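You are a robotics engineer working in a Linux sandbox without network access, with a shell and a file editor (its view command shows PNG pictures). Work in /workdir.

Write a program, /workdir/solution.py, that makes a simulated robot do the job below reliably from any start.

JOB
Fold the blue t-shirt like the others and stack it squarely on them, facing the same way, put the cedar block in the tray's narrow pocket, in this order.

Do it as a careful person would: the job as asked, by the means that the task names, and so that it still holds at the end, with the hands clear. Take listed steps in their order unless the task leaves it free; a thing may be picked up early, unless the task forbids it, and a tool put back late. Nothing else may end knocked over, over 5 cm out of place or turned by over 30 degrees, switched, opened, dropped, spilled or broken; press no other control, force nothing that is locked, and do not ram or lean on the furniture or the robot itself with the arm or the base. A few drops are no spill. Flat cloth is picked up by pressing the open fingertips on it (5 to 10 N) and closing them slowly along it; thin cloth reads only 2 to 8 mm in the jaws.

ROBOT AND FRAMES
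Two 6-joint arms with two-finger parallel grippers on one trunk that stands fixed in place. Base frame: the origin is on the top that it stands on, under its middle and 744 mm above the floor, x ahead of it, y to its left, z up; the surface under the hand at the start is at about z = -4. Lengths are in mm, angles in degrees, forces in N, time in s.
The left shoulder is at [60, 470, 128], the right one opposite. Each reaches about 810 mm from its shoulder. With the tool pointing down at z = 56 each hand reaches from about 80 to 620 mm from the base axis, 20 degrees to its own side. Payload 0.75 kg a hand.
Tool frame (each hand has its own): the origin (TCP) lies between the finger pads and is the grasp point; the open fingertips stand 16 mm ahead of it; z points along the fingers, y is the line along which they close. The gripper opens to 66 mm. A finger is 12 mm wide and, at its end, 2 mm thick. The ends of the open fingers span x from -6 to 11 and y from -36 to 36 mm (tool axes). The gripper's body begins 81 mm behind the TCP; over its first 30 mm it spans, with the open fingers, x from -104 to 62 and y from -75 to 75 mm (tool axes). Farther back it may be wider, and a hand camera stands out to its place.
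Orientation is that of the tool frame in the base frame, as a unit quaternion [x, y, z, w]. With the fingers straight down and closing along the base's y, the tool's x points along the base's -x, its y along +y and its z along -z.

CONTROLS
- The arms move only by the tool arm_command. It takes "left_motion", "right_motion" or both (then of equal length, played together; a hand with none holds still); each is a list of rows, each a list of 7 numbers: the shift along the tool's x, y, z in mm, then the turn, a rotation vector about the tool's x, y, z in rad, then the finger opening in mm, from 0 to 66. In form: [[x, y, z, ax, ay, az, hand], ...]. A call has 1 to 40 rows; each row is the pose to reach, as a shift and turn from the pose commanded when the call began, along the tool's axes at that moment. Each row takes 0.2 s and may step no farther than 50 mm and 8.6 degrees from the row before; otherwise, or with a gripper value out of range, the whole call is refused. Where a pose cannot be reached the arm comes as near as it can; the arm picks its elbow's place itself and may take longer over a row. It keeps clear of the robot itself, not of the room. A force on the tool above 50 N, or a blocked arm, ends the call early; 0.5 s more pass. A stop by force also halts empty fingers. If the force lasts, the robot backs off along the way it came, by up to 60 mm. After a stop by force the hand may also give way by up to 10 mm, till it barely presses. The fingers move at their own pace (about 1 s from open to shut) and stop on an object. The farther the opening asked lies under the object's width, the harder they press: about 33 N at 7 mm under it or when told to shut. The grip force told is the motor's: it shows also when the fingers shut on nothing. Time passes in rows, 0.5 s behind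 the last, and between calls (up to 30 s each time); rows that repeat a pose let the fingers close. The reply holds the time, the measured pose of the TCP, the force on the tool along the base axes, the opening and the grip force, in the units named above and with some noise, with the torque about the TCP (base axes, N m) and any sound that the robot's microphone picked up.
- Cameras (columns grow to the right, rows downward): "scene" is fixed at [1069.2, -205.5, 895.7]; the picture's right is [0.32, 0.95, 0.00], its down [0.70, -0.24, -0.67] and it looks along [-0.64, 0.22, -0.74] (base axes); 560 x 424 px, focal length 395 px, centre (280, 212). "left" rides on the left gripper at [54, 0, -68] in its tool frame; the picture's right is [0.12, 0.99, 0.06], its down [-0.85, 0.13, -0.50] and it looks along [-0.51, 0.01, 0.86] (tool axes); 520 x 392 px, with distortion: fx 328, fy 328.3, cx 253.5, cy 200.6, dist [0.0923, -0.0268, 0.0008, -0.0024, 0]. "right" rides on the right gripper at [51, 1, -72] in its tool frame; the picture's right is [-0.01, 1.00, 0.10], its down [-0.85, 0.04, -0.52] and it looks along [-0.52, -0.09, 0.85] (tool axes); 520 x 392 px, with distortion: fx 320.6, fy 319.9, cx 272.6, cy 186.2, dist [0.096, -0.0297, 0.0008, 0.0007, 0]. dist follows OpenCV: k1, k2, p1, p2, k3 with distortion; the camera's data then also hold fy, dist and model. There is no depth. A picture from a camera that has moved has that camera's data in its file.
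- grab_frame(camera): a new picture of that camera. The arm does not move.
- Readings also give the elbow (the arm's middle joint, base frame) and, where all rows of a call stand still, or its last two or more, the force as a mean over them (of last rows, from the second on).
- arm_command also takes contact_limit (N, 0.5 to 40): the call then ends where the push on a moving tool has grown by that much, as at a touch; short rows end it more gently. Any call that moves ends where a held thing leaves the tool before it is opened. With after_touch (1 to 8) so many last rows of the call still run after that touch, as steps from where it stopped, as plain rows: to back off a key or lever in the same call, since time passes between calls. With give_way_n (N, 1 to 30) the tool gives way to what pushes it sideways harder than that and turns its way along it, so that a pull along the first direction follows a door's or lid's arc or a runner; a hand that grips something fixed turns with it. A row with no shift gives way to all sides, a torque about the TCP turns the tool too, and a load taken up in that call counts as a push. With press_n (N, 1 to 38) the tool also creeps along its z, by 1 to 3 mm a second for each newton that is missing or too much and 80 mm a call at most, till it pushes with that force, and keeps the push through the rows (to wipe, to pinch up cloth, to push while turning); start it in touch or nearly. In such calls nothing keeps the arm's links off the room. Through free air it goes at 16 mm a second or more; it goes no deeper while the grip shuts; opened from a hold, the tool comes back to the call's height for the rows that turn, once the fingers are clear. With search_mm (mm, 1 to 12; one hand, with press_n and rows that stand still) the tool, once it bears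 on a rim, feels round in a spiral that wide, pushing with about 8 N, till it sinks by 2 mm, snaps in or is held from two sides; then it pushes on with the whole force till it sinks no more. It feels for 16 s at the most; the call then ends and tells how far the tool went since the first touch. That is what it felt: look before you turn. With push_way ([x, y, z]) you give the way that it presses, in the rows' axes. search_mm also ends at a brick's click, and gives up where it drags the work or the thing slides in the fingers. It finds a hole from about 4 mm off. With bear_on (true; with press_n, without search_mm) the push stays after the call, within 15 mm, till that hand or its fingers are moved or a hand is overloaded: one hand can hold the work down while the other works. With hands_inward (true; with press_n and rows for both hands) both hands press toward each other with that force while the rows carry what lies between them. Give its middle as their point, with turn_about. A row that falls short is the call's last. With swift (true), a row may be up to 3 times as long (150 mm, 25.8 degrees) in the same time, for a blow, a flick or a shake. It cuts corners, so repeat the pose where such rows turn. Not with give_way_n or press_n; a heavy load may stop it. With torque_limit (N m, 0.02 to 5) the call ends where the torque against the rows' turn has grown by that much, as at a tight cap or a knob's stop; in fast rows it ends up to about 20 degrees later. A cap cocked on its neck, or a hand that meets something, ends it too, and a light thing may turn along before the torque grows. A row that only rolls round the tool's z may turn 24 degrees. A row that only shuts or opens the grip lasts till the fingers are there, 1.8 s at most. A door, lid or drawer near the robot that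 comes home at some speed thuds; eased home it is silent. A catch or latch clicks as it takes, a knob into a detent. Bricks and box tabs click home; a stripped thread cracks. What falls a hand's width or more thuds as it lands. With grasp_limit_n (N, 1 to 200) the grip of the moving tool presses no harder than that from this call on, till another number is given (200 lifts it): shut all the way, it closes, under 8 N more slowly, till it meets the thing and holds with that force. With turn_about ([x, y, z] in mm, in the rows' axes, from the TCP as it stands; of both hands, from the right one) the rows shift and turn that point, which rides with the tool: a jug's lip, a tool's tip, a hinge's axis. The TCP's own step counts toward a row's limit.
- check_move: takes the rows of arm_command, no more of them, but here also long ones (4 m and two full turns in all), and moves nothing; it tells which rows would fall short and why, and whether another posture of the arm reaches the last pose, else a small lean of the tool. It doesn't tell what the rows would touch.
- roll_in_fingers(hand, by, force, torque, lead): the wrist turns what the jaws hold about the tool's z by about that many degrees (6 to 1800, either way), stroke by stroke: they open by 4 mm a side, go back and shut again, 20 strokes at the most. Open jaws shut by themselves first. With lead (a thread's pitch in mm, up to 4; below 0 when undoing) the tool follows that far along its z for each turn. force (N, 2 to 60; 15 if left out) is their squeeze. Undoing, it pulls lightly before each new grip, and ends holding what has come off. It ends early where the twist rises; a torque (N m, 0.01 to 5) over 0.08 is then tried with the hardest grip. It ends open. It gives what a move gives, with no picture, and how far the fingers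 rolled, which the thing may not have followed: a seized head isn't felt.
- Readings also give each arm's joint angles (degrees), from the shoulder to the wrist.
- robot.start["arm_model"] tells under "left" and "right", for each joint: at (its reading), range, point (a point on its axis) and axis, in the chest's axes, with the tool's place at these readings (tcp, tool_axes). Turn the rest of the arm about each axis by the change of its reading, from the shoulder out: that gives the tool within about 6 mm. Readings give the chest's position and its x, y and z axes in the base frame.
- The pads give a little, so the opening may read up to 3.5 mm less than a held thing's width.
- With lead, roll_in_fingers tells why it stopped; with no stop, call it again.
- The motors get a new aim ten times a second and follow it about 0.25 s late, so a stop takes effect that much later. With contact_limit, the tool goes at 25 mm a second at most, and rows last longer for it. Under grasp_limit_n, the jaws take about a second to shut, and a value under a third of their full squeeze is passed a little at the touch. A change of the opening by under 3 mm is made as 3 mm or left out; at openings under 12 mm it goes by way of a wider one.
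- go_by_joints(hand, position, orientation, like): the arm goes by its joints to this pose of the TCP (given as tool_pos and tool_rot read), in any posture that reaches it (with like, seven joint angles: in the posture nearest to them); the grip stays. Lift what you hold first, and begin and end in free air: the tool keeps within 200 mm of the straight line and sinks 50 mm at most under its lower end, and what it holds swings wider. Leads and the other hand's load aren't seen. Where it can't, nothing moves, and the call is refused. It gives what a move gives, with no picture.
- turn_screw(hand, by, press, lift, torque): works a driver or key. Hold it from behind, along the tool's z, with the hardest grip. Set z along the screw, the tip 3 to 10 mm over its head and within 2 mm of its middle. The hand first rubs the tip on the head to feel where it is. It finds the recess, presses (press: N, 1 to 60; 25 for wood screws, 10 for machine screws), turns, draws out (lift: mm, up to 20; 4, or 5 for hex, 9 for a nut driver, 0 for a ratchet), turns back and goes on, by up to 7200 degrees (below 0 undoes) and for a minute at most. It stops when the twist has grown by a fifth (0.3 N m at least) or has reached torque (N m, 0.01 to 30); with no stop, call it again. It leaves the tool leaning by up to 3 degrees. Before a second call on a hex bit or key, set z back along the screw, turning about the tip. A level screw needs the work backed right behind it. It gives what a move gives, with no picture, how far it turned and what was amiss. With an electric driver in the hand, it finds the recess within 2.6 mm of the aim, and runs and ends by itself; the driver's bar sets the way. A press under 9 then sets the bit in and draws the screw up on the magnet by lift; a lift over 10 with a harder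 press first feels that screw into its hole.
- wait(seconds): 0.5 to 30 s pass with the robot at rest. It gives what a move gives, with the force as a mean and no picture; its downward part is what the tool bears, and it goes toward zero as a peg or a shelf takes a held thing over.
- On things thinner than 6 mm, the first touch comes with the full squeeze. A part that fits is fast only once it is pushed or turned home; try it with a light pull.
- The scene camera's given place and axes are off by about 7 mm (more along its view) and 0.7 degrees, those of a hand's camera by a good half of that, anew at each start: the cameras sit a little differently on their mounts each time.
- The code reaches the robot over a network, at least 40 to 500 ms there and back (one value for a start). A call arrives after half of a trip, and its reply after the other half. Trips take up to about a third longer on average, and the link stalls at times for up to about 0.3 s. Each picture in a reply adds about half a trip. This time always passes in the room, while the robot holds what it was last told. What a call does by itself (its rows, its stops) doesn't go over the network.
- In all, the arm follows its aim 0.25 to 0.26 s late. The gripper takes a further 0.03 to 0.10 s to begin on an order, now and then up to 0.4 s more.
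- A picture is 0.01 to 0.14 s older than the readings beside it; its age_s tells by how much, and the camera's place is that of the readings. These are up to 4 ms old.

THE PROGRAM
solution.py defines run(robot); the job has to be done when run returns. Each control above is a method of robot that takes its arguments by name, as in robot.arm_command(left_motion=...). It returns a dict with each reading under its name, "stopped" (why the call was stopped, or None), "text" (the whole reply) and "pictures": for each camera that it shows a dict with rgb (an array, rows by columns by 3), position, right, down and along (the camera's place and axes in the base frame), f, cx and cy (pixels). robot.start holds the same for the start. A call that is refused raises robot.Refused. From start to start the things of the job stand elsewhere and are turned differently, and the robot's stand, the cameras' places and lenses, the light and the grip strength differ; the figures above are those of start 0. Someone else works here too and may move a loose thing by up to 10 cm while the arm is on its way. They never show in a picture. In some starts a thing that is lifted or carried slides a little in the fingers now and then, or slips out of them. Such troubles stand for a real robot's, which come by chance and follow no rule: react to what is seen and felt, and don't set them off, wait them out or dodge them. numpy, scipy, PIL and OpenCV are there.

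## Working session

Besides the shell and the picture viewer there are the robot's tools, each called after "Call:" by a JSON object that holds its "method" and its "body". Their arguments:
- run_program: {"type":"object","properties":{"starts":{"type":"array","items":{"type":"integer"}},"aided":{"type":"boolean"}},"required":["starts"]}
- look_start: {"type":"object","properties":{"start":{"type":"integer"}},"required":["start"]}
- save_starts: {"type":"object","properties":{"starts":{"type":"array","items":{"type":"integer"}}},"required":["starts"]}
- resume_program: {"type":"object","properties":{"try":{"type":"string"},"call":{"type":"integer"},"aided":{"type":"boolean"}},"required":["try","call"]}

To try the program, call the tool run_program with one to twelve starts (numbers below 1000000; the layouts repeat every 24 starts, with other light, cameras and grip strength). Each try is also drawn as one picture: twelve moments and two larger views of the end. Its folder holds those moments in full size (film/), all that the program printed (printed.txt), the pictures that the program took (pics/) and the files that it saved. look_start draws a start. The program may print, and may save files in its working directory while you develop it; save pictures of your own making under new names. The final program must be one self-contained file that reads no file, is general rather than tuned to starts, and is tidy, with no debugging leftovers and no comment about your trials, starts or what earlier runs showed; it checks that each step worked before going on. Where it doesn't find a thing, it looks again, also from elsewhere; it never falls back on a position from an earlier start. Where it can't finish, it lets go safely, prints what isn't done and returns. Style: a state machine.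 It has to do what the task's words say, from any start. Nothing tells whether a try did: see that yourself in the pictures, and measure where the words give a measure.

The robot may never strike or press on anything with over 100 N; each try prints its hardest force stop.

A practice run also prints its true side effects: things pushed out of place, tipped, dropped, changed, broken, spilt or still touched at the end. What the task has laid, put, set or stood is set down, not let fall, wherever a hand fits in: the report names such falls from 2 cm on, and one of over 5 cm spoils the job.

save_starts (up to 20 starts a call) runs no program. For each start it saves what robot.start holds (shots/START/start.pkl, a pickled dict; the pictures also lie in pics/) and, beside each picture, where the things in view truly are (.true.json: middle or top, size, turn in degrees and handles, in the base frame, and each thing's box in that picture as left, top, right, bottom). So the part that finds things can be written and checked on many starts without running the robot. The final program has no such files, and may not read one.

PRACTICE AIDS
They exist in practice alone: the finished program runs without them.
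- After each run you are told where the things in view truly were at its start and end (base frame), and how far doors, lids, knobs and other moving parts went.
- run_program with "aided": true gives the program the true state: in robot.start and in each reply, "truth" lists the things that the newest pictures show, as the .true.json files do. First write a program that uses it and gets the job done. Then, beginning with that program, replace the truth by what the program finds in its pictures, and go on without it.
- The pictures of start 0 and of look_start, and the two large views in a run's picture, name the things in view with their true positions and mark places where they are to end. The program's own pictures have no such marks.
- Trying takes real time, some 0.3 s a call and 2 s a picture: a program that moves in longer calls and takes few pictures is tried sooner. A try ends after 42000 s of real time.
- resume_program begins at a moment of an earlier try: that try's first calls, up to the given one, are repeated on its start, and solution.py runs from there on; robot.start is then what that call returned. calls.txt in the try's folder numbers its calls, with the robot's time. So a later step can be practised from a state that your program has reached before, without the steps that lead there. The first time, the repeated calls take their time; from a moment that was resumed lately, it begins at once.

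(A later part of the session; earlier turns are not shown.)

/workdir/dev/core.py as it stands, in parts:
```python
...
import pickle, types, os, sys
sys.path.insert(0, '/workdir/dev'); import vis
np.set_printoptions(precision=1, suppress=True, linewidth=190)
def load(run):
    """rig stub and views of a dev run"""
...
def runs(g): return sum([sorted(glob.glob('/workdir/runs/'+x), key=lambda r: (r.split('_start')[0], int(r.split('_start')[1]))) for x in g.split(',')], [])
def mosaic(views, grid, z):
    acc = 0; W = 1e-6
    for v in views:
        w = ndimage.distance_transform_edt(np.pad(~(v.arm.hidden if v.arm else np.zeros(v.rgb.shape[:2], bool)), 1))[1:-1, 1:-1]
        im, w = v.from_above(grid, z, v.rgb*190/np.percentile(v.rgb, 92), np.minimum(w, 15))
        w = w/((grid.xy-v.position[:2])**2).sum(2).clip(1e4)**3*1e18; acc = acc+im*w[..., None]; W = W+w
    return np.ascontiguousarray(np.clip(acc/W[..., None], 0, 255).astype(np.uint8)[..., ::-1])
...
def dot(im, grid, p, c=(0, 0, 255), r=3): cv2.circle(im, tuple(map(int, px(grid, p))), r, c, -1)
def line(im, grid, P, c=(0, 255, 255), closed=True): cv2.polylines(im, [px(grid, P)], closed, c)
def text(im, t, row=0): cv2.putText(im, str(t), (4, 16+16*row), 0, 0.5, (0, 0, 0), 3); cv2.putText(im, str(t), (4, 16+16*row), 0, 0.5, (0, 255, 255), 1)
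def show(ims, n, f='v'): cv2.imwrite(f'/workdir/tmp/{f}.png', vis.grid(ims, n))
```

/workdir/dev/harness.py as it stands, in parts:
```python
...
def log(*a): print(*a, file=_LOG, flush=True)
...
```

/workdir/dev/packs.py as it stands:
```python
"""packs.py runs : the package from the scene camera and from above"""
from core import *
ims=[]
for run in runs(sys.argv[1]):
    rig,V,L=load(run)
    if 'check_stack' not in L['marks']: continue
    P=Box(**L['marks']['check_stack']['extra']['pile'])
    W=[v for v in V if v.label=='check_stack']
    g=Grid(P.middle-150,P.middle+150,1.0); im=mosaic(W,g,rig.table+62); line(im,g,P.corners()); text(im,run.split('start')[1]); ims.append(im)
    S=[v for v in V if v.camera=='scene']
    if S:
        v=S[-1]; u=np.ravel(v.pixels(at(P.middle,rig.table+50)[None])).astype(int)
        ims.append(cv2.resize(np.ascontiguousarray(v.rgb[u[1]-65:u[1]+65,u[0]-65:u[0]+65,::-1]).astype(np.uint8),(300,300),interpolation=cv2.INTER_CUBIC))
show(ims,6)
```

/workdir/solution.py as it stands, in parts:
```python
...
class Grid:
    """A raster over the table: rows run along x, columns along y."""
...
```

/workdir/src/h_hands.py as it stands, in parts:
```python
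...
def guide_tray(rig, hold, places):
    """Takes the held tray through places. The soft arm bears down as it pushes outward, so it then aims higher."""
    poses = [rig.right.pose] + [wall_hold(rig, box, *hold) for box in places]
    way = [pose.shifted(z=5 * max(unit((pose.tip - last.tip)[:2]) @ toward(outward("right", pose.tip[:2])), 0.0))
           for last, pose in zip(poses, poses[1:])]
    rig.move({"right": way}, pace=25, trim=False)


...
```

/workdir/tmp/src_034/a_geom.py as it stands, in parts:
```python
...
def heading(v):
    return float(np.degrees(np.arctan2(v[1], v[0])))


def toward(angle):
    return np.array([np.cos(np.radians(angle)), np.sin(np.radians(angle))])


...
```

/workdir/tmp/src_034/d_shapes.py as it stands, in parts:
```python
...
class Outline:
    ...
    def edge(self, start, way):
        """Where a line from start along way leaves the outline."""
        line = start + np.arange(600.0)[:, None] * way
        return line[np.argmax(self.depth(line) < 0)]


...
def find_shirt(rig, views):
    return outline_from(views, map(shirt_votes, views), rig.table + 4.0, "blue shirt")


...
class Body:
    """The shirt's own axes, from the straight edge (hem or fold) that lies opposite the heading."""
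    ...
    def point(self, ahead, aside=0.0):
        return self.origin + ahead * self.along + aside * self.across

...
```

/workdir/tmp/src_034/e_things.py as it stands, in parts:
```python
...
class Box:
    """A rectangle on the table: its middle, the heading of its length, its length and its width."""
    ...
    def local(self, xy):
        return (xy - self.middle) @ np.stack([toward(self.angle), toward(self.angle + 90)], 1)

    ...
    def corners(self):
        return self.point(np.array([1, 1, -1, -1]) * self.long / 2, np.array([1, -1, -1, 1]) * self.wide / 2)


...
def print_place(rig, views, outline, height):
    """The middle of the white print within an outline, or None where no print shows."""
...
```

```bash
cd /workdir; sed -i 's/pose.shifted(z=5 \* max/pose.shifted(z=4.5 * max/' src/h_hands.py; cat dev/quality.py; python3 dev/quality.py '034*'; python3 dev/packs.py '034*'; cat src/d_shapes.py
```

```text
from core import *
A=[]
for run in runs(sys.argv[1]):
    L=pickle.load(open(run+'/log.pkl','rb'))
    K=[k for k in L['marks'] if k.startswith('check_stack')]
    if not K: continue
    m=L['marks'][K[-1]]; P=Box(**m['extra']['pile'])
    T={t['name']:t for v in L['views'] if m['n']<v['n']<m['n']+10 for t in v['truth'] or []}
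    if not T: continue
    b,g=T['blue whale t-shirt'],T['folded green t-shirt']; P=replace(P,middle=np.array(g['centre'][:2]))
    loc=lambda p:np.round(P.local(np.array(p)[...,:2])).astype(int)
    c=loc(b['corners']); c=c[np.argsort(np.arctan2(c[:,1],c[:,0]))]
    W=[f"{rep['right_grip_width']}" for n,lab,kw,rep in L['calls'] if lab=='stack' and rep['right_grip_width']<10]
    print(run.split('/')[-1].replace('start',''),' '.join(f'({x:4},{y:4})' for x,y in c),'mid',loc(b['centre']),'neck',loc(b['neck']),'thick',b['top_z']-g['top_z'],'hem',loc(b['own_corners'])[:2,0],*W)
    if loc(b['own_corners'])[:2,0].min()>20: A.append(np.r_[c.ravel(),loc(b['centre']),loc(b['neck']),b['top_z']-g['top_z']])
print(np.mean(A,0).round(),'\n',np.std(A,0).round())
034_97 (-113, -73) (  70, -95) (  95,  87) (-114,  99) mid [-18   8] neck [91 10] thick 29.0 hem [82 87] 3.5 3.2
034_98 (-115, -73) (  88, -88) ( 106,  87) (-107,  79) mid [-9  4] neck [97  9] thick 30.0 hem [106  87] 3.9 3.5
034_99 (-115, -60) (  83, -86) ( 100,  93) (-101,  91) mid [-8  7] neck [99  5] thick 29.0 hem [98 90] 4.9 4.1
034_100 (-110, -76) (  88, -82) ( 101,  91) (-110,  83) mid [-12   8] neck [98 15] thick 31.0 hem [96 89] 3.8 3.5
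034_101 (-101, -85) (  98, -81) (  96,  82) (-111,  85) mid [-12   0] neck [98  3] thick 32.0 hem [84 99] 3.7 3.7
034_103 (-110, -77) (  89, -98) ( 107,  81) (-106,  85) mid [-10   2] neck [100   7] thick 37.0 hem [92 84] 4.2 3.4
034_104 (-105, -80) (  77, -93) (  91,  86) (-122,  87) mid [-19   5] neck [93  9] thick 29.0 hem [75 87] 4.2 4.0
034_106 (-113, -71) (  87, -93) (  97,  84) (-113,  96) mid [-14   4] neck [95  7] thick 31.0 hem [88 95] 3.4 3.4
034_110 (-110, -72) (  76,-101) (  98,  90) ( -79,  99) mid [-5  2] neck [104  11] thick 31.0 hem [96 70] 5.3 3.4
034_114 (-109, -73) (  81, -92) (  92,  90) (-116,  80) mid [-11   4] neck [101   2] thick 29.0 hem [87 89] 3.6 3.4
034_117 (-103, -64) (  93, -90) ( 113,  97) (-106,  89) mid [-14  13] neck [77 37] thick 33.0 hem [120 109] 3.6 3.4
034_119 (-111, -73) (  84, -96) ( 107,  81) (-109,  87) mid [-11   2] neck [97  2] thick 31.0 hem [ 99 100] 4.1 4.1
[-110.  -73.   84.  -91.  100.   87. -108.   88.  -12.    5.   96.   10.   31.] 
 [ 4.  6.  7.  6.  6.  5. 10.  6.  4.  3.  7.  9.  2.]
# ---------------------------------------------------------------- outlines on the table

class Outline:
    """The footprint of a thing on a grid, with its rim as evenly spaced points, anticlockwise."""

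    def __init__(self, grid, mask):
        self.grid, self.mask = grid, mask
        self.points = grid.xy[mask]
        self.middle = self.points.mean(0)
        self.area = len(self.points) * grid.cell**2
        rim = max(cv2.findContours(mask.astype(np.uint8), cv2.RETR_EXTERNAL, cv2.CHAIN_APPROX_NONE)[0], key=len)
        rim = ndimage.gaussian_filter1d(grid.place(rim[:, 0, ::-1]), 1.5, axis=0, mode="wrap")
        run = np.r_[0, np.cumsum(np.linalg.norm(np.diff(rim, axis=0), axis=1))]
        self.rim = np.stack([np.interp(np.arange(run[-1]), run, c) for c in rim.T], 1)
        self.depths = (ndimage.distance_transform_edt(mask) - ndimage.distance_transform_edt(~mask)) * grid.cell

    def depth(self, xy):
        """How far inside the outline points lie."""
        return self.grid.sample(self.depths, np.atleast_2d(xy))

    def farthest(self, angle):
        return self.rim[np.argmax(self.rim @ toward(angle))]

    def inward(self, corner):
        """The direction that leads from a corner into the thing."""
        return unit(self.points[np.linalg.norm(self.points - corner, axis=1) < 35].mean(0) - corner)

    def edge(self, start, way):
        """Where a line from start along way leaves the outline."""
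        line = start + np.arange(600.0)[:, None] * way
        return line[np.argmax(self.depth(line) < 0)]


def largest_part(mask):
    labels, count = ndimage.label(mask)
    if not count:
        return mask
    return ndimage.binary_fill_holes(labels == 1 + np.bincount(labels.ravel())[1:].argmax())


def dyed(view, dye):
    """The pixels of the blue or of the green shirt, without its print."""
    colour, bright = tint(view.rgb)
    red, blue = np.moveaxis(colour, 2, 0)
    alike = {"blue": blue - red - 0.22, "green": np.minimum(view.arm.wood[0] - red - 0.25, -blue - 0.4 * red - 0.27)}[dye]
    alike[view.arm.hidden | (bright < 0.1 * np.percentile(bright, 85))] = -9.0
    score = ndimage.minimum_filter(alike, 5)
    best = np.percentile(score, 99.3)
    own = np.median(colour[score > best - 0.1], axis=0)
    return grown(shrunk((best > 0) & (alike > -0.04) & (np.linalg.norm(colour - own, axis=2) < 0.2), 1), 1)


def shirt_votes(view):
    """+1 on the blue shirt, -1 on the table, 0 on all else."""
    colour, bright = tint(view.rgb)
    cloth, hidden = dyed(view, "blue"), view.arm.hidden
    if not cloth.any():
        return np.zeros_like(bright)
    own = np.median(colour[cloth], axis=0) - view.arm.wood
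    share = (colour - view.arm.wood) @ own / (own @ own)
    cloth |= grown(cloth, 3) & (share > 0.5)
    table = (share < 0.22) & (bright > 0.1 * np.percentile(bright, 85))
    return np.where(hidden, 0.0, np.where(cloth, 1.0, -1.0 * table))


def outline_from(views, votes, z, name, gap=0.0):
    """What some view votes for and none against, on the plane at height z; bays with a mouth under gap are filled."""
    grid = Grid((0, -780), (820, 780), 1.5)
    votes = np.array([view.from_above(grid, z, own)[0] for view, own in zip(views, votes)])
    mask = largest_part(grown(shrunk(grown((votes.max(0) > 0.3) & (votes.min(0) > -0.6), 2), 3), 1))
    if mask.sum() * grid.cell**2 < 9000:
        raise Trouble(f"the {name} is not in sight")
    reach = gap / 2 / grid.cell
    return Outline(grid, shrunk(largest_part(grown(mask, reach)), reach))


def find_shirt(rig, views):
    return outline_from(views, map(shirt_votes, views), rig.table + 4.0, "blue shirt")


def shift_seen(rig, view, outline, xy):
    """How far a close view shows the shirt round xy to lie from its outline."""
    grid, reach = Grid(xy - 75, xy + 75, 1.5), 12
    votes = view.from_above(grid, rig.table + 4.0, shirt_votes(view))[0]
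    votes = (votes * np.exp(-((grid.xy - xy)**2).sum(2) / (2 * 28.0**2)))[reach:-reach, reach:-reach]
    expected = np.clip(outline.depth(grid.xy) / 2.0, -1, 1)
    fit = cv2.matchTemplate(expected, votes.astype(np.float32), cv2.TM_CCORR) / (np.abs(votes).sum() + 1.0)
    shifts = (reach - np.moveaxis(np.indices(fit.shape), 0, -1)) * grid.cell
    best = np.unravel_index((fit - 0.003 * np.linalg.norm(shifts, axis=2)).argmax(), fit.shape)
    if fit[best] < 0.5:
        raise Trouble("the shirt does not lie where it was seen")
    return shifts[best]


class Body:
    """The shirt's own axes, from the straight edge (hem or fold) that lies opposite the heading."""

    def __init__(self, outline, angle):
        self.outline = outline
        angles = angle + np.arange(-30, 30.1, 0.5)
        ahead = outline.rim @ toward(angles)
        nearness = np.exp(-np.abs(ahead - np.percentile(ahead, 5, axis=0)) / 12.0)
        self.angle = angle = angles[nearness.sum(0).argmax()]
        self.along, self.across = toward(angle), toward(angle + 90)
        band = outline.rim[outline.rim @ self.along < np.percentile(outline.rim @ self.along, 5) + 22]
        self.corners = {side: band[np.argmax(band @ toward(angle + 140 * SIGN[side]))] for side in SIDES}
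        self.width = length(self.corners["left"] - self.corners["right"])
        self.origin = (self.corners["left"] + self.corners["right"]) / 2
        ends = [outline.edge(self.point(60, aside), -self.along) for aside in np.linspace(-0.35, 0.35, 9) * self.width]
        offsets = (ends - self.origin) @ self.along
        self.origin, self.waviness = self.point(offsets.mean()), np.ptp(offsets)
        self.long = ((outline.rim - self.origin) @ self.along).max()

    def point(self, ahead, aside=0.0):
        return self.origin + ahead * self.along + aside * self.across

    def sides(self, ahead):
        """Both side edges, that far from the straight edge."""
        return {side: self.outline.edge(self.point(ahead), SIGN[side] * self.across) for side in SIDES}
```

View /workdir/tmp/v.png

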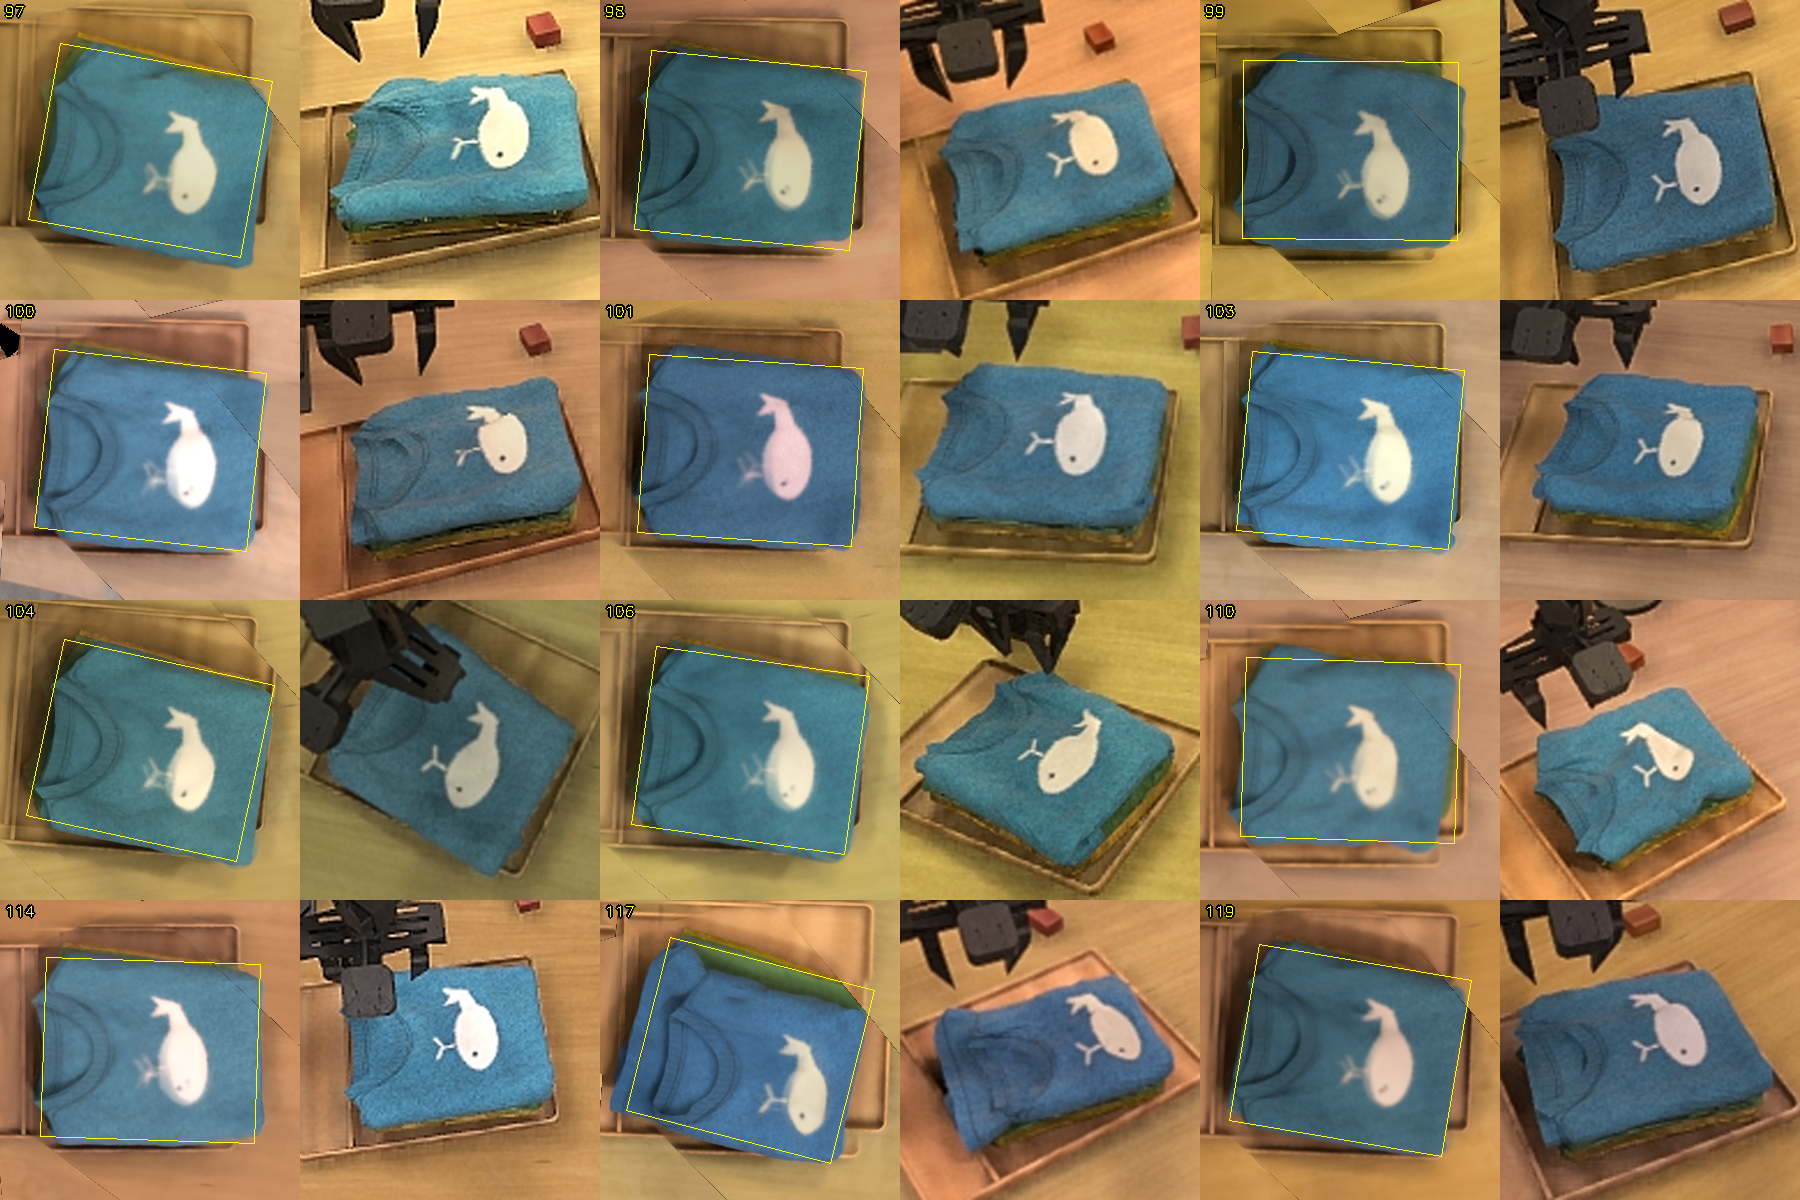

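```bash
cd /workdir; cat > dev/ends.py <<'E'
from core import *
for run in runs(sys.argv[1]):
    L=pickle.load(open(run+'/log.pkl','rb'))
    K=[k for k in L['marks'] if k.startswith('check_stack')]
    if not K: continue
    m=L['marks'][K[-1]]; out=[]
    V=[T for v in L['views'] if v['n']>m['n'] for T in [{t['name']:t for t in v['truth'] or []}] if 'blue whale t-shirt' in T and 'folded green t-shirt' in T]
    for T in (V[0],V[-1]):
        b,g=T['blue whale t-shirt'],T['folded green t-shirt']
        a=heading(np.array(b['neck'])-b['centre']); P=Box(np.array(b['centre'][:2]),a,0,0)
        loc=lambda p:np.round(P.local(np.array(p)[...,:2])).astype(int)
        c=loc(g['corners']); c=c[np.argsort(np.arctan2(c[:,1],c[:,0]))]
        out.append(f"a={a:.0f} g{loc(g['centre'])} "+' '.join(f'({x:4},{y:4})' for x,y in c))
    print(run.split('start')[-1],' | '.join(out))
E
python3 dev/ends.py '034*'; awk '/== halve/{f=1} /== smooth/{f=0} f' runs/034_start117/dev.txt | grep -v "fetch_tray\|fit_tray" | grep "~\|==\|w=[0-9]\.[0-9] " | cut -c1-220; python3 - <<'E'
import sys; sys.path.insert(0,'/workdir/dev')
from core import *
for run in runs('034*'):
    L=pickle.load(open(run+'/log.pkl','rb'))
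    m=L['marks']['stack']
    T={t['name']:t for v in L['views'] if m['n']<v['n']<m['n']+10 for t in v['truth'] or []}
    b=T['blue whale t-shirt']; rig,V,_=load(run)
    sh=find_shirt(rig,[v for v in V if v.label=='stack'][:6]); B=Body(sh,-45); P=Box(B.origin,B.angle,0,0)
    loc=lambda p:np.round(P.local(np.array(p)[...,:2])).astype(int).tolist()
    print(run[-3:],round(B.long),round(B.width),'edge',loc(sh.edge(B.point(60,10-m['extra']['pile']['wide']/2),B.along)),'neck',loc(b['neck']),'own',loc(b['own_corners']))
E
```

```text
97 a=-99 g[18 -8] ( -99, -76) ( 104,-106) ( 110,  81) ( -95,  62) | a=176 g[ 18 -10] (-100, -77) ( 104,-107) ( 110,  80) ( -95,  61)
98 a=-93 g[ 9 -5] (-111, -67) (  92,-106) ( 104,  82) (-101,  73) | a=-166 g[ 9 -4] (-111, -66) (  91,-106) ( 108,  80) (-100,  73)
99 a=-92 g[ 8 -7] (-106, -80) (  99,-100) (  98,  88) (-108,  60) | a=157 g[ 9 -9] (-106, -80) (  99,-104) ( 100,  83) (-107,  58)
100 a=-93 g[11 -8] (-109, -69) (  95,-110) ( 107,  78) ( -97,  71) | a=175 g[12 -8] (-108, -69) (  95,-110) ( 106,  78) ( -98,  69)
101 a=-92 g[12 -1] (-105, -68) (  99, -98) ( 104,  90) (-103,  70) | a=142 g[12 -2] (-104, -70) (  99, -99) ( 103,  88) (-102,  68)
103 a=-93 g[10 -3] (-108, -67) (  94,-104) ( 104,  84) (-100,  74) | a=180 g[ 9 -3] (-109, -66) (  93,-104) ( 104,  83) (-101,  74)
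104 a=-100 g[18 -6] (-100, -71) ( 105,-104) ( 112,  83) ( -95,  67) | a=170 g[18 -6] (-100, -72) ( 102,-105) ( 114,  82) ( -95,  66)
106 a=-96 g[14 -5] (-102, -73) ( 101,-102) ( 106,  85) (-100,  68) | a=-154 g[14 -5] (-103, -73) ( 100,-103) ( 107,  85) (-100,  68)
110 a=-87 g[ 5 -2] (-117, -62) (  85,-106) ( 104,  80) (-103,  78) | a=-143 g[ 5 -4] (-117, -61) (  83,-107) ( 105,  79) (-104,  76)
114 a=-93 g[11 -4] (-104, -74) ( 100,-100) ( 101,  89) (-104,  66) | a=-159 g[10 -4] (-105, -74) (  98,-100) ( 102,  87) (-104,  66)
117 a=-89 g[ 10 -16] (-120, -53) (  72,-132) ( 119,  49) ( -81,  81) | a=-174 g[  9 -16] (-121, -51) (  65,-133) ( 120,  46) ( -82,  82)
119 a=-100 g[11 -2] (-106, -72) ( 100, -99) ( 101,  89) (-103,  69) | a=-147 g[10 -3] (-106, -73) (  99, -98) ( 101,  88) (-104,  68)
== halve 130
    ~ shift_seen [0. 0.]
    ~ shift_seen [0. 0.]
    l [377.8 231.   -3.7] d=[  1.5  -2.6 -10.8] yaw=-102 lean=[0. 0.] F=[-2.1, -0.6, 8.0] w=5.3 g=5.5
    r [321.1 -49.5  -3.3] d=[  2.8   2.  -10.3] yaw=78 lean=[0. 0.] F=[1.2, 2.8, 7.3] w=4.8 g=5.1
== inspect+++ 137
    ~ find_shirt (777, '[-30° w186 wav24 l269 chest245 [160.2 128.9]]', '[-44° w333 wav3 l226 chest0 [226.7 203.1]]')
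    ~ folded_shirt (Box([ 483.8 -449.1] 176.2° 212x176), np.float64(40.0))
    r [ 292.  -445.8    3.3] d=[-0.9  0.3 -0.8] yaw=-90 lean=[0. 0.] F=[0.7, 1.1, 0.8] w=5.0 g=32.6
    r [ 329.6 -408.6    3.9] d=[-0.4  2.  -0.1] yaw=0 lean=[0. 0.] F=[-4.6, -5.2, -0.3] w=7.4 g=32.1
    r [ 329.9 -408.7    3.6] d=[-0.1  1.9 -0.4] yaw=0 lean=[0. 0.] F=[-3.6, -4.7, 0.2] w=5.3 g=32.9
    ~ folded_shirt (Box([ 365.1 -215.9] -104.4° 211x179), np.float64(40.0))
== stack 175
    ~ find_shirt (777, '[-30° w189 wav23 l269 chest245 [161.1 130.7]]', '[-43° w334 wav4 l226 chest0 [226.3 203. ]]')
    ~ shift_seen [1.5 0. ]
    ~ shift_seen [0. 0.]
    l [190.7 135.6   2.3] d=[ 2.6 -2.8 -4.7] yaw=-43 lean=[ 13. -12.] F=[-1.5, 1.4, 7.7] w=3.1 g=6.7
    r [337.9  17.   -3.9] d=[  5.8   0.6 -11. ] yaw=12 lean=[-1.  7.] F=[-3.6, -9.1, 3.1] w=3.6 g=10.8
    l [ 303.3 -103.3  380.4] d=[2.3 0.7 1.3] yaw=-104 lean=[ 12. -56.] F=[-3.5, 7.5, -5.5] w=2.4 g=4.0
    r [ 262.8 -295.9  386.1] d=[ 3.7 -5.3  7.1] yaw=-69 lean=[ 4. 17.] F=[3.6, 2.6, 3.8] w=3.4 g=9.9
t97 220 316 edge [214, -80] neck [213, 6] own [[214, 159], [207, -153], [98, -205], [139, 185]]
t98 219 314 edge [214, -80] neck [219, 7] own [[220, 149], [193, -139], [101, -198], [142, 181]]
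t99 216 314 edge [208, -79] neck [201, -4] own [[195, 154], [196, -150], [97, -195], [126, 170]]
100 216 311 edge [211, -80] neck [211, 9] own [[201, 152], [208, -155], [93, -171], [148, 167]]
101 219 317 edge [220, -79] neck [206, 5] own [[197, 164], [211, -140], [109, -227], [123, 171]]
103 217 316 edge [216, -80] neck [215, 6] own [[211, 154], [204, -141], [116, -197], [115, 178]]
104 220 316 edge [213, -80] neck [214, -4] own [[205, 152], [199, -162], [89, -191], [117, 179]]
106 219 318 edge [215, -80] neck [206, 6] own [[213, 151], [180, -124], [100, -214], [83, 216]]
110 219 318 edge [201, -80] neck [210, -2] own [[198, 151], [167, -145], [98, -198], [145, 158]]
114 217 316 edge [212, -80] neck [211, -1] own [[192, 134], [192, -151], [98, -226], [123, 102]]
117 226 334 edge [226, -79] neck [197, 1] own [[216, 163], [222, -148], [85, -162], [140, 177]]
119 222 314 edge [216, -79] neck [207, 0] own [[213, 150], [204, -160], [100, -219], [136, 167]]
```

```bash
cd /workdir; cat > dev/halves.py <<'E'
from core import *
ims=[]
for run in runs(sys.argv[1]):
    rig,V,L=load(run)
    if 'stack' not in L['marks']: continue
    K=[k for k in L['marks'] if k.startswith('halve')]; m=L['marks'][K[-1]]
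    W=[v for v in V if v.n<=m['n']][-6:]; X=[v for v in V if v.label=='stack'][:6]; out=[]
    for views,a in (W,0),(X,-45):
        T={}
        for v in views: T.update(v.truth)
        sh=find_shirt(rig,views); B=Body(sh,a); P=Box(B.origin,B.angle,0,0)
        loc=lambda p:np.round(P.local(np.array(p)[...,:2])).astype(int)
        o=f"l{B.long:.0f} w{B.width:.0f} edges {[int(loc(sh.edge(B.point(60,s),B.along))[0]) for s in (-80,0,80)]}"
        if T: b=T['blue whale t-shirt']; o+=f" neck {loc(b['neck'])} hem {loc(b['own_corners'])[:2,0]}"
        out.append(o)
        g=Grid(sh.middle-290,sh.middle+290,2.0); im=mosaic(views,g,rig.table+4); text(im,run.split('start')[1]); line(im,g,[B.point(0,-100),B.point(0,100)]); ims.append(im)
    print(run.split('/')[-1].replace('start',''),' | '.join(out))
show(ims,6)
E
python3 dev/halves.py '033*'; python3 dev/halves.py '034*'; grep -h "^FOLD_END" runs/033_start0/solution.py
```

```text
033_0 l437 w288 edges [417, 426, 423] neck [426   8] hem [6 9] | l220 w317 edges [217, 219, 220] neck [211  14] hem [214 194]
033_6 l429 w280 edges [397, 419, 414] neck [416 -13] hem [9 9] | l217 w318 edges [216, 216, 216] neck [210   7] hem [213 206]
033_9 l442 w286 edges [411, 428, 436] neck [425  10] hem [ 7 10] | l216 w314 edges [208, 213, 215] neck [209   1] hem [210 195]
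033_11 l422 w290 edges [408, 401, 412] neck [377   9] hem [ 3 11] | l215 w323 edges [209, 213, 214] neck [207  11] hem [210 188]
033_12 l433 w282 edges [417, 421, 416] neck [421  -2] hem [6 9] | l220 w319 edges [217, 218, 219] neck [203   5] hem [214 208]
033_13 l433 w255 edges [409, 422, 422] neck [417  17] hem [-1  7] | l217 w316 edges [211, 217, 214] neck [200   7] hem [208 169]
033_15 l424 w277 edges [405, 408, 406] neck [407  -3] hem [14  7] | l217 w314 edges [213, 212, 213] neck [214  -4] hem [210 206]
033_16 l438 w267 edges [412, 429, 420] neck [431   9] hem [22 15] | l217 w312 edges [214, 217, 216] neck [213  11] hem [214 208]
033_17 l428 w290 edges [416, 410, 416] neck [398  21] hem [ 7 10] | l216 w316 edges [213, 212, 211] neck [206  11] hem [197 203]
033_19 l427 w286 edges [416, 398, 422] neck [384  -7] hem [ 3 16] | l226 w310 edges [211, 218, 210] neck [214  -1] hem [201 190]
033_20 l424 w296 edges [408, 411, 394] neck [405  22] hem [ 6 12] | l217 w317 edges [214, 217, 217] neck [210  13] hem [210 204]
033_22 l430 w277 edges [405, 419, 414] neck [423  12] hem [24 19] | l217 w312 edges [210, 211, 209] neck [216  12] hem [204 197]
034_97 l423 w295 edges [404, 414, 414] neck [412   4] hem [ 5 10] | l220 w316 edges [214, 213, 214] neck [213   6] hem [214 207]
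034_98 l433 w295 edges [408, 418, 412] neck [424 -10] hem [14 14] | l219 w314 edges [214, 216, 216] neck [219   7] hem [220 193]
034_99 l421 w292 edges [400, 403, 406] neck [391  -8] hem [1 3] | l216 w314 edges [208, 207, 208] neck [201  -4] hem [195 196]
034_100 l424 w290 edges [409, 414, 408] neck [409  29] hem [14 15] | l216 w311 edges [211, 209, 210] neck [211   9] hem [201 208]
034_101 l419 w288 edges [403, 399, 407] neck [388  -6] hem [6 5] | l219 w317 edges [219, 216, 213] neck [206   5] hem [197 211]
034_103 l431 w288 edges [389, 412, 418] neck [411  -8] hem [ 8 10] | l217 w316 edges [216, 217, 215] neck [215   6] hem [211 204]
034_104 l418 w284 edges [409, 400, 404] neck [379  12] hem [9 3] | l220 w316 edges [213, 218, 218] neck [214  -4] hem [205 199]
034_106 l433 w277 edges [396, 428, 403] neck [421   8] hem [18 16] | l219 w318 edges [215, 219, 215] neck [206   6] hem [213 180]
034_110 l424 w300 edges [396, 409, 410] neck [407  -7] hem [11  9] | l219 w318 edges [201, 212, 207] neck [210  -2] hem [198 167]
034_114 l414 w290 edges [411, 393, 405] neck [369   0] hem [2 3] | l217 w316 edges [212, 215, 210] neck [211  -1] hem [192 192]
034_117 l423 w305 edges [408, 413, 408] neck [410  -8] hem [ 6 -1] | l226 w334 edges [226, 224, 224] neck [197   1] hem [216 222]
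034_119 l434 w293 edges [420, 426, 425] neck [418  -2] hem [4 8] | l222 w314 edges [216, 222, 221] neck [207   0] hem [213 204]
FOLD_END, FOLD_ANGLE, FOLD_LINE = np.array([230.0, 210.0]), -45.0, 224.0
```

View /workdir/tmp/v.png

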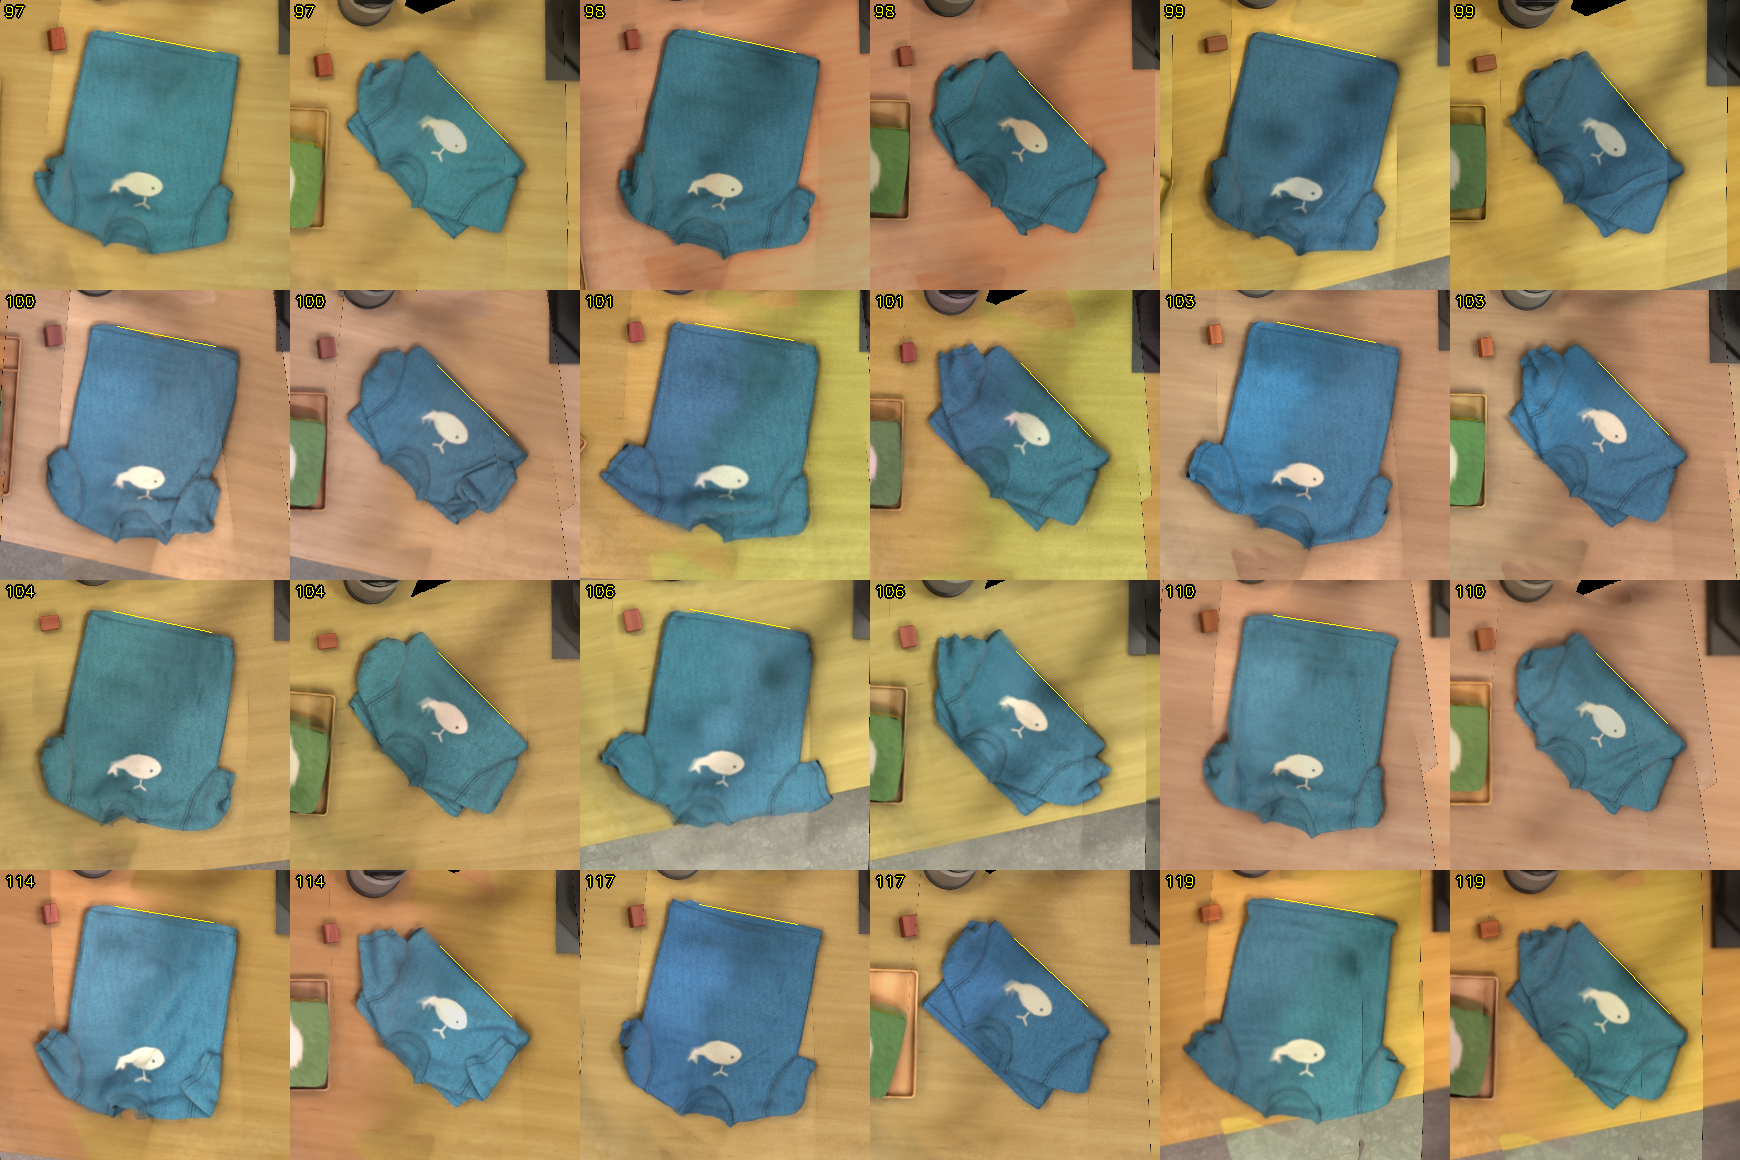

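```bash
cd /workdir; python3 - <<'E'
import sys; sys.path.insert(0,'/workdir/dev')
from core import *
for run in runs('028*,033*,034*'):
    rig,V,L=load(run)
    if 'stack' not in L['marks']: continue
    X=[v for v in V if v.label=='stack'][:6]; T={}
    for v in X: T.update(v.truth)
    sh=find_shirt(rig,X); B=Body(sh,-45); P=Box(B.origin,B.angle,0,0); H=Body(sh,135)
    loc=lambda p:np.round(P.local(np.array(p)[...,:2])).astype(int).tolist()
    b=T.get('blue whale t-shirt'); pp=print_place(rig,X,sh,6)
    print(run.split('/')[-1],round(B.long),f'hem a{H.angle-180-B.angle:.0f} w{H.width:.0f} wav{H.waviness:.0f} o{loc(H.origin)}',loc(list(H.corners.values())),'print',pp is not None and loc(pp),*(['neck',loc(b['neck']),loc(b['own_corners'])[:2]] if b else []))
E
```

```text
028_start2 221 hem a-14 w241 wav17 o[206, -59] [[157, -171], [217, 63]] print [83, 4] neck [226, 0] [[212, 148], [193, -150]]
028_start3 217 hem a-0 w299 wav9 o[213, 6] [[208, -143], [199, 156]] print [75, 6] neck [199, 5] [[187, 150], [203, -148]]
028_start7 226 hem a-7 w231 wav11 o[212, -23] [[177, -135], [204, 94]] print [81, 7] neck [215, -5] [[201, 154], [173, -145]]
028_start10 231 hem a14 w208 wav18 o[219, 55] [[230, -49], [194, 156]] print [86, 3] neck [226, 0] [[195, 158], [198, -158]]
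028_start21 224 hem a-4 w275 wav20 o[214, -9] [[198, -145], [204, 130]] print [80, 7] neck [213, 4] [[202, 159], [197, -153]]
028_start23 215 hem a3 w273 wav11 o[211, 11] [[197, -126], [197, 147]] print [79, 5] neck [206, -20] [[200, 136], [188, -151]]
033_start0 220 hem a-1 w297 wav4 o[219, 6] [[200, -142], [206, 155]] print [76, 6] neck [211, 14] [[214, 155], [194, -137]]
033_start6 217 hem a0 w294 wav5 o[216, 4] [[209, -143], [209, 152]] print [74, 8] neck [210, 7] [[213, 149], [206, -143]]
033_start9 216 hem a-4 w310 wav10 o[212, -6] [[194, -160], [210, 149]] print [77, 4] neck [209, 1] [[210, 149], [195, -165]]
033_start11 215 hem a-2 w287 wav3 o[212, 4] [[195, -138], [208, 148]] print [79, 7] neck [207, 11] [[210, 148], [188, -130]]
033_start12 220 hem a0 w293 wav6 o[218, -1] [[206, -147], [209, 146]] print [71, 4] neck [203, 5] [[214, 156], [208, -149]]
033_start13 217 hem a0 w273 wav10 o[214, 6] [[198, -130], [210, 142]] print [70, 10] neck [200, 7] [[208, 143], [169, -126]]
033_start15 217 hem a-0 w284 wav6 o[214, -2] [[201, -144], [204, 141]] print [76, 3] neck [214, -4] [[210, 144], [206, -147]]
033_start16 217 hem a-1 w297 wav5 o[216, -2] [[204, -150], [207, 146]] print [75, 2] neck [213, 11] [[214, 150], [208, -144]]
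033_start17 216 hem a0 w313 wav7 o[213, 7] [[205, -149], [202, 163]] print [79, 5] neck [206, 11] [[197, 167], [203, -147]]
033_start19 226 hem a-6 w210 wav10 o[216, -46] [[199, -150], [224, 58]] print [84, 3] neck [214, -1] [[201, 151], [190, -153]]
033_start20 217 hem a-2 w309 wav3 o[216, 1] [[202, -153], [206, 156]] print [78, 8] neck [210, 13] [[210, 158], [204, -152]]
033_start22 217 hem a-2 w292 wav15 o[212, 8] [[200, -137], [198, 155]] print [78, 6] neck [216, 12] [[204, 162], [197, -126]]
034_start97 220 hem a-2 w308 wav6 o[215, 4] [[206, -150], [211, 159]] print [80, 9] neck [213, 6] [[214, 159], [207, -153]]
034_start98 219 hem a-0 w292 wav9 o[215, -5] [[193, -151], [210, 141]] print [78, 6] neck [219, 7] [[220, 149], [193, -139]]
034_start99 216 hem a-1 w302 wav10 o[209, 6] [[202, -145], [195, 157]] print [76, 9] neck [201, -4] [[195, 154], [196, -150]]
034_start100 216 hem a-0 w300 wav6 o[210, -4] [[201, -153], [197, 147]] print [78, 4] neck [211, 9] [[201, 152], [208, -155]]
034_start101 219 hem a2 w303 wav3 o[216, 11] [[214, -140], [204, 162]] print [80, 8] neck [206, 5] [[197, 164], [211, -140]]
034_start103 217 hem a1 w298 wav5 o[216, 6] [[203, -143], [205, 155]] print [80, 5] neck [215, 6] [[211, 154], [204, -141]]
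034_start104 220 hem a-3 w309 wav10 o[217, 1] [[200, -153], [209, 156]] print [80, 6] neck [214, -4] [[205, 152], [199, -162]]
034_start106 219 hem a0 w276 wav7 o[217, 12] [[199, -126], [211, 150]] print [72, 6] neck [206, 6] [[213, 151], [180, -124]]
034_start110 219 hem a-6 w265 wav20 o[210, -10] [[190, -142], [203, 123]] print [82, 10] neck [210, -2] [[198, 151], [167, -145]]
034_start114 217 hem a-1 w289 wav11 o[213, 4] [[197, -140], [199, 148]] print [81, 9] neck [211, -1] [[192, 134], [192, -151]]
034_start117 226 hem a0 w309 wav4 o[224, 12] [[222, -142], [213, 167]] print [69, 9] neck [197, 1] [[216, 163], [222, -148]]
034_start119 222 hem a-1 w307 wav8 o[220, 0] [[205, -153], [214, 154]] print [78, 5] neck [207, 0] [[213, 150], [204, -160]]
```

```bash
cd /workdir; python3 - <<'E'
import sys; sys.path.insert(0,'/workdir/dev')
from core import *
ims=[]
for run in runs('034_start117,034_start119,033_start12,033_start0,034_start101,034_start106'):
    rig,V,L=load(run)
    X=[v for v in V if v.label=='stack']; sh=find_shirt(rig,X[:6]); B=Body(sh,-45)
    e=sh.edge(B.point(60,-79),B.along); g=Grid(e-100,e+100,0.4)
    im=mosaic([v for v in X[6:8] if v.camera=='right'],g,rig.table+4)
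    i=toward(B.angle+145)
    for k in (-8,30): dot(im,g,e+k*i)
    text(im,run[-12:]); ims.append(im)
show(ims,3)
E
```

```text
(no output)
```

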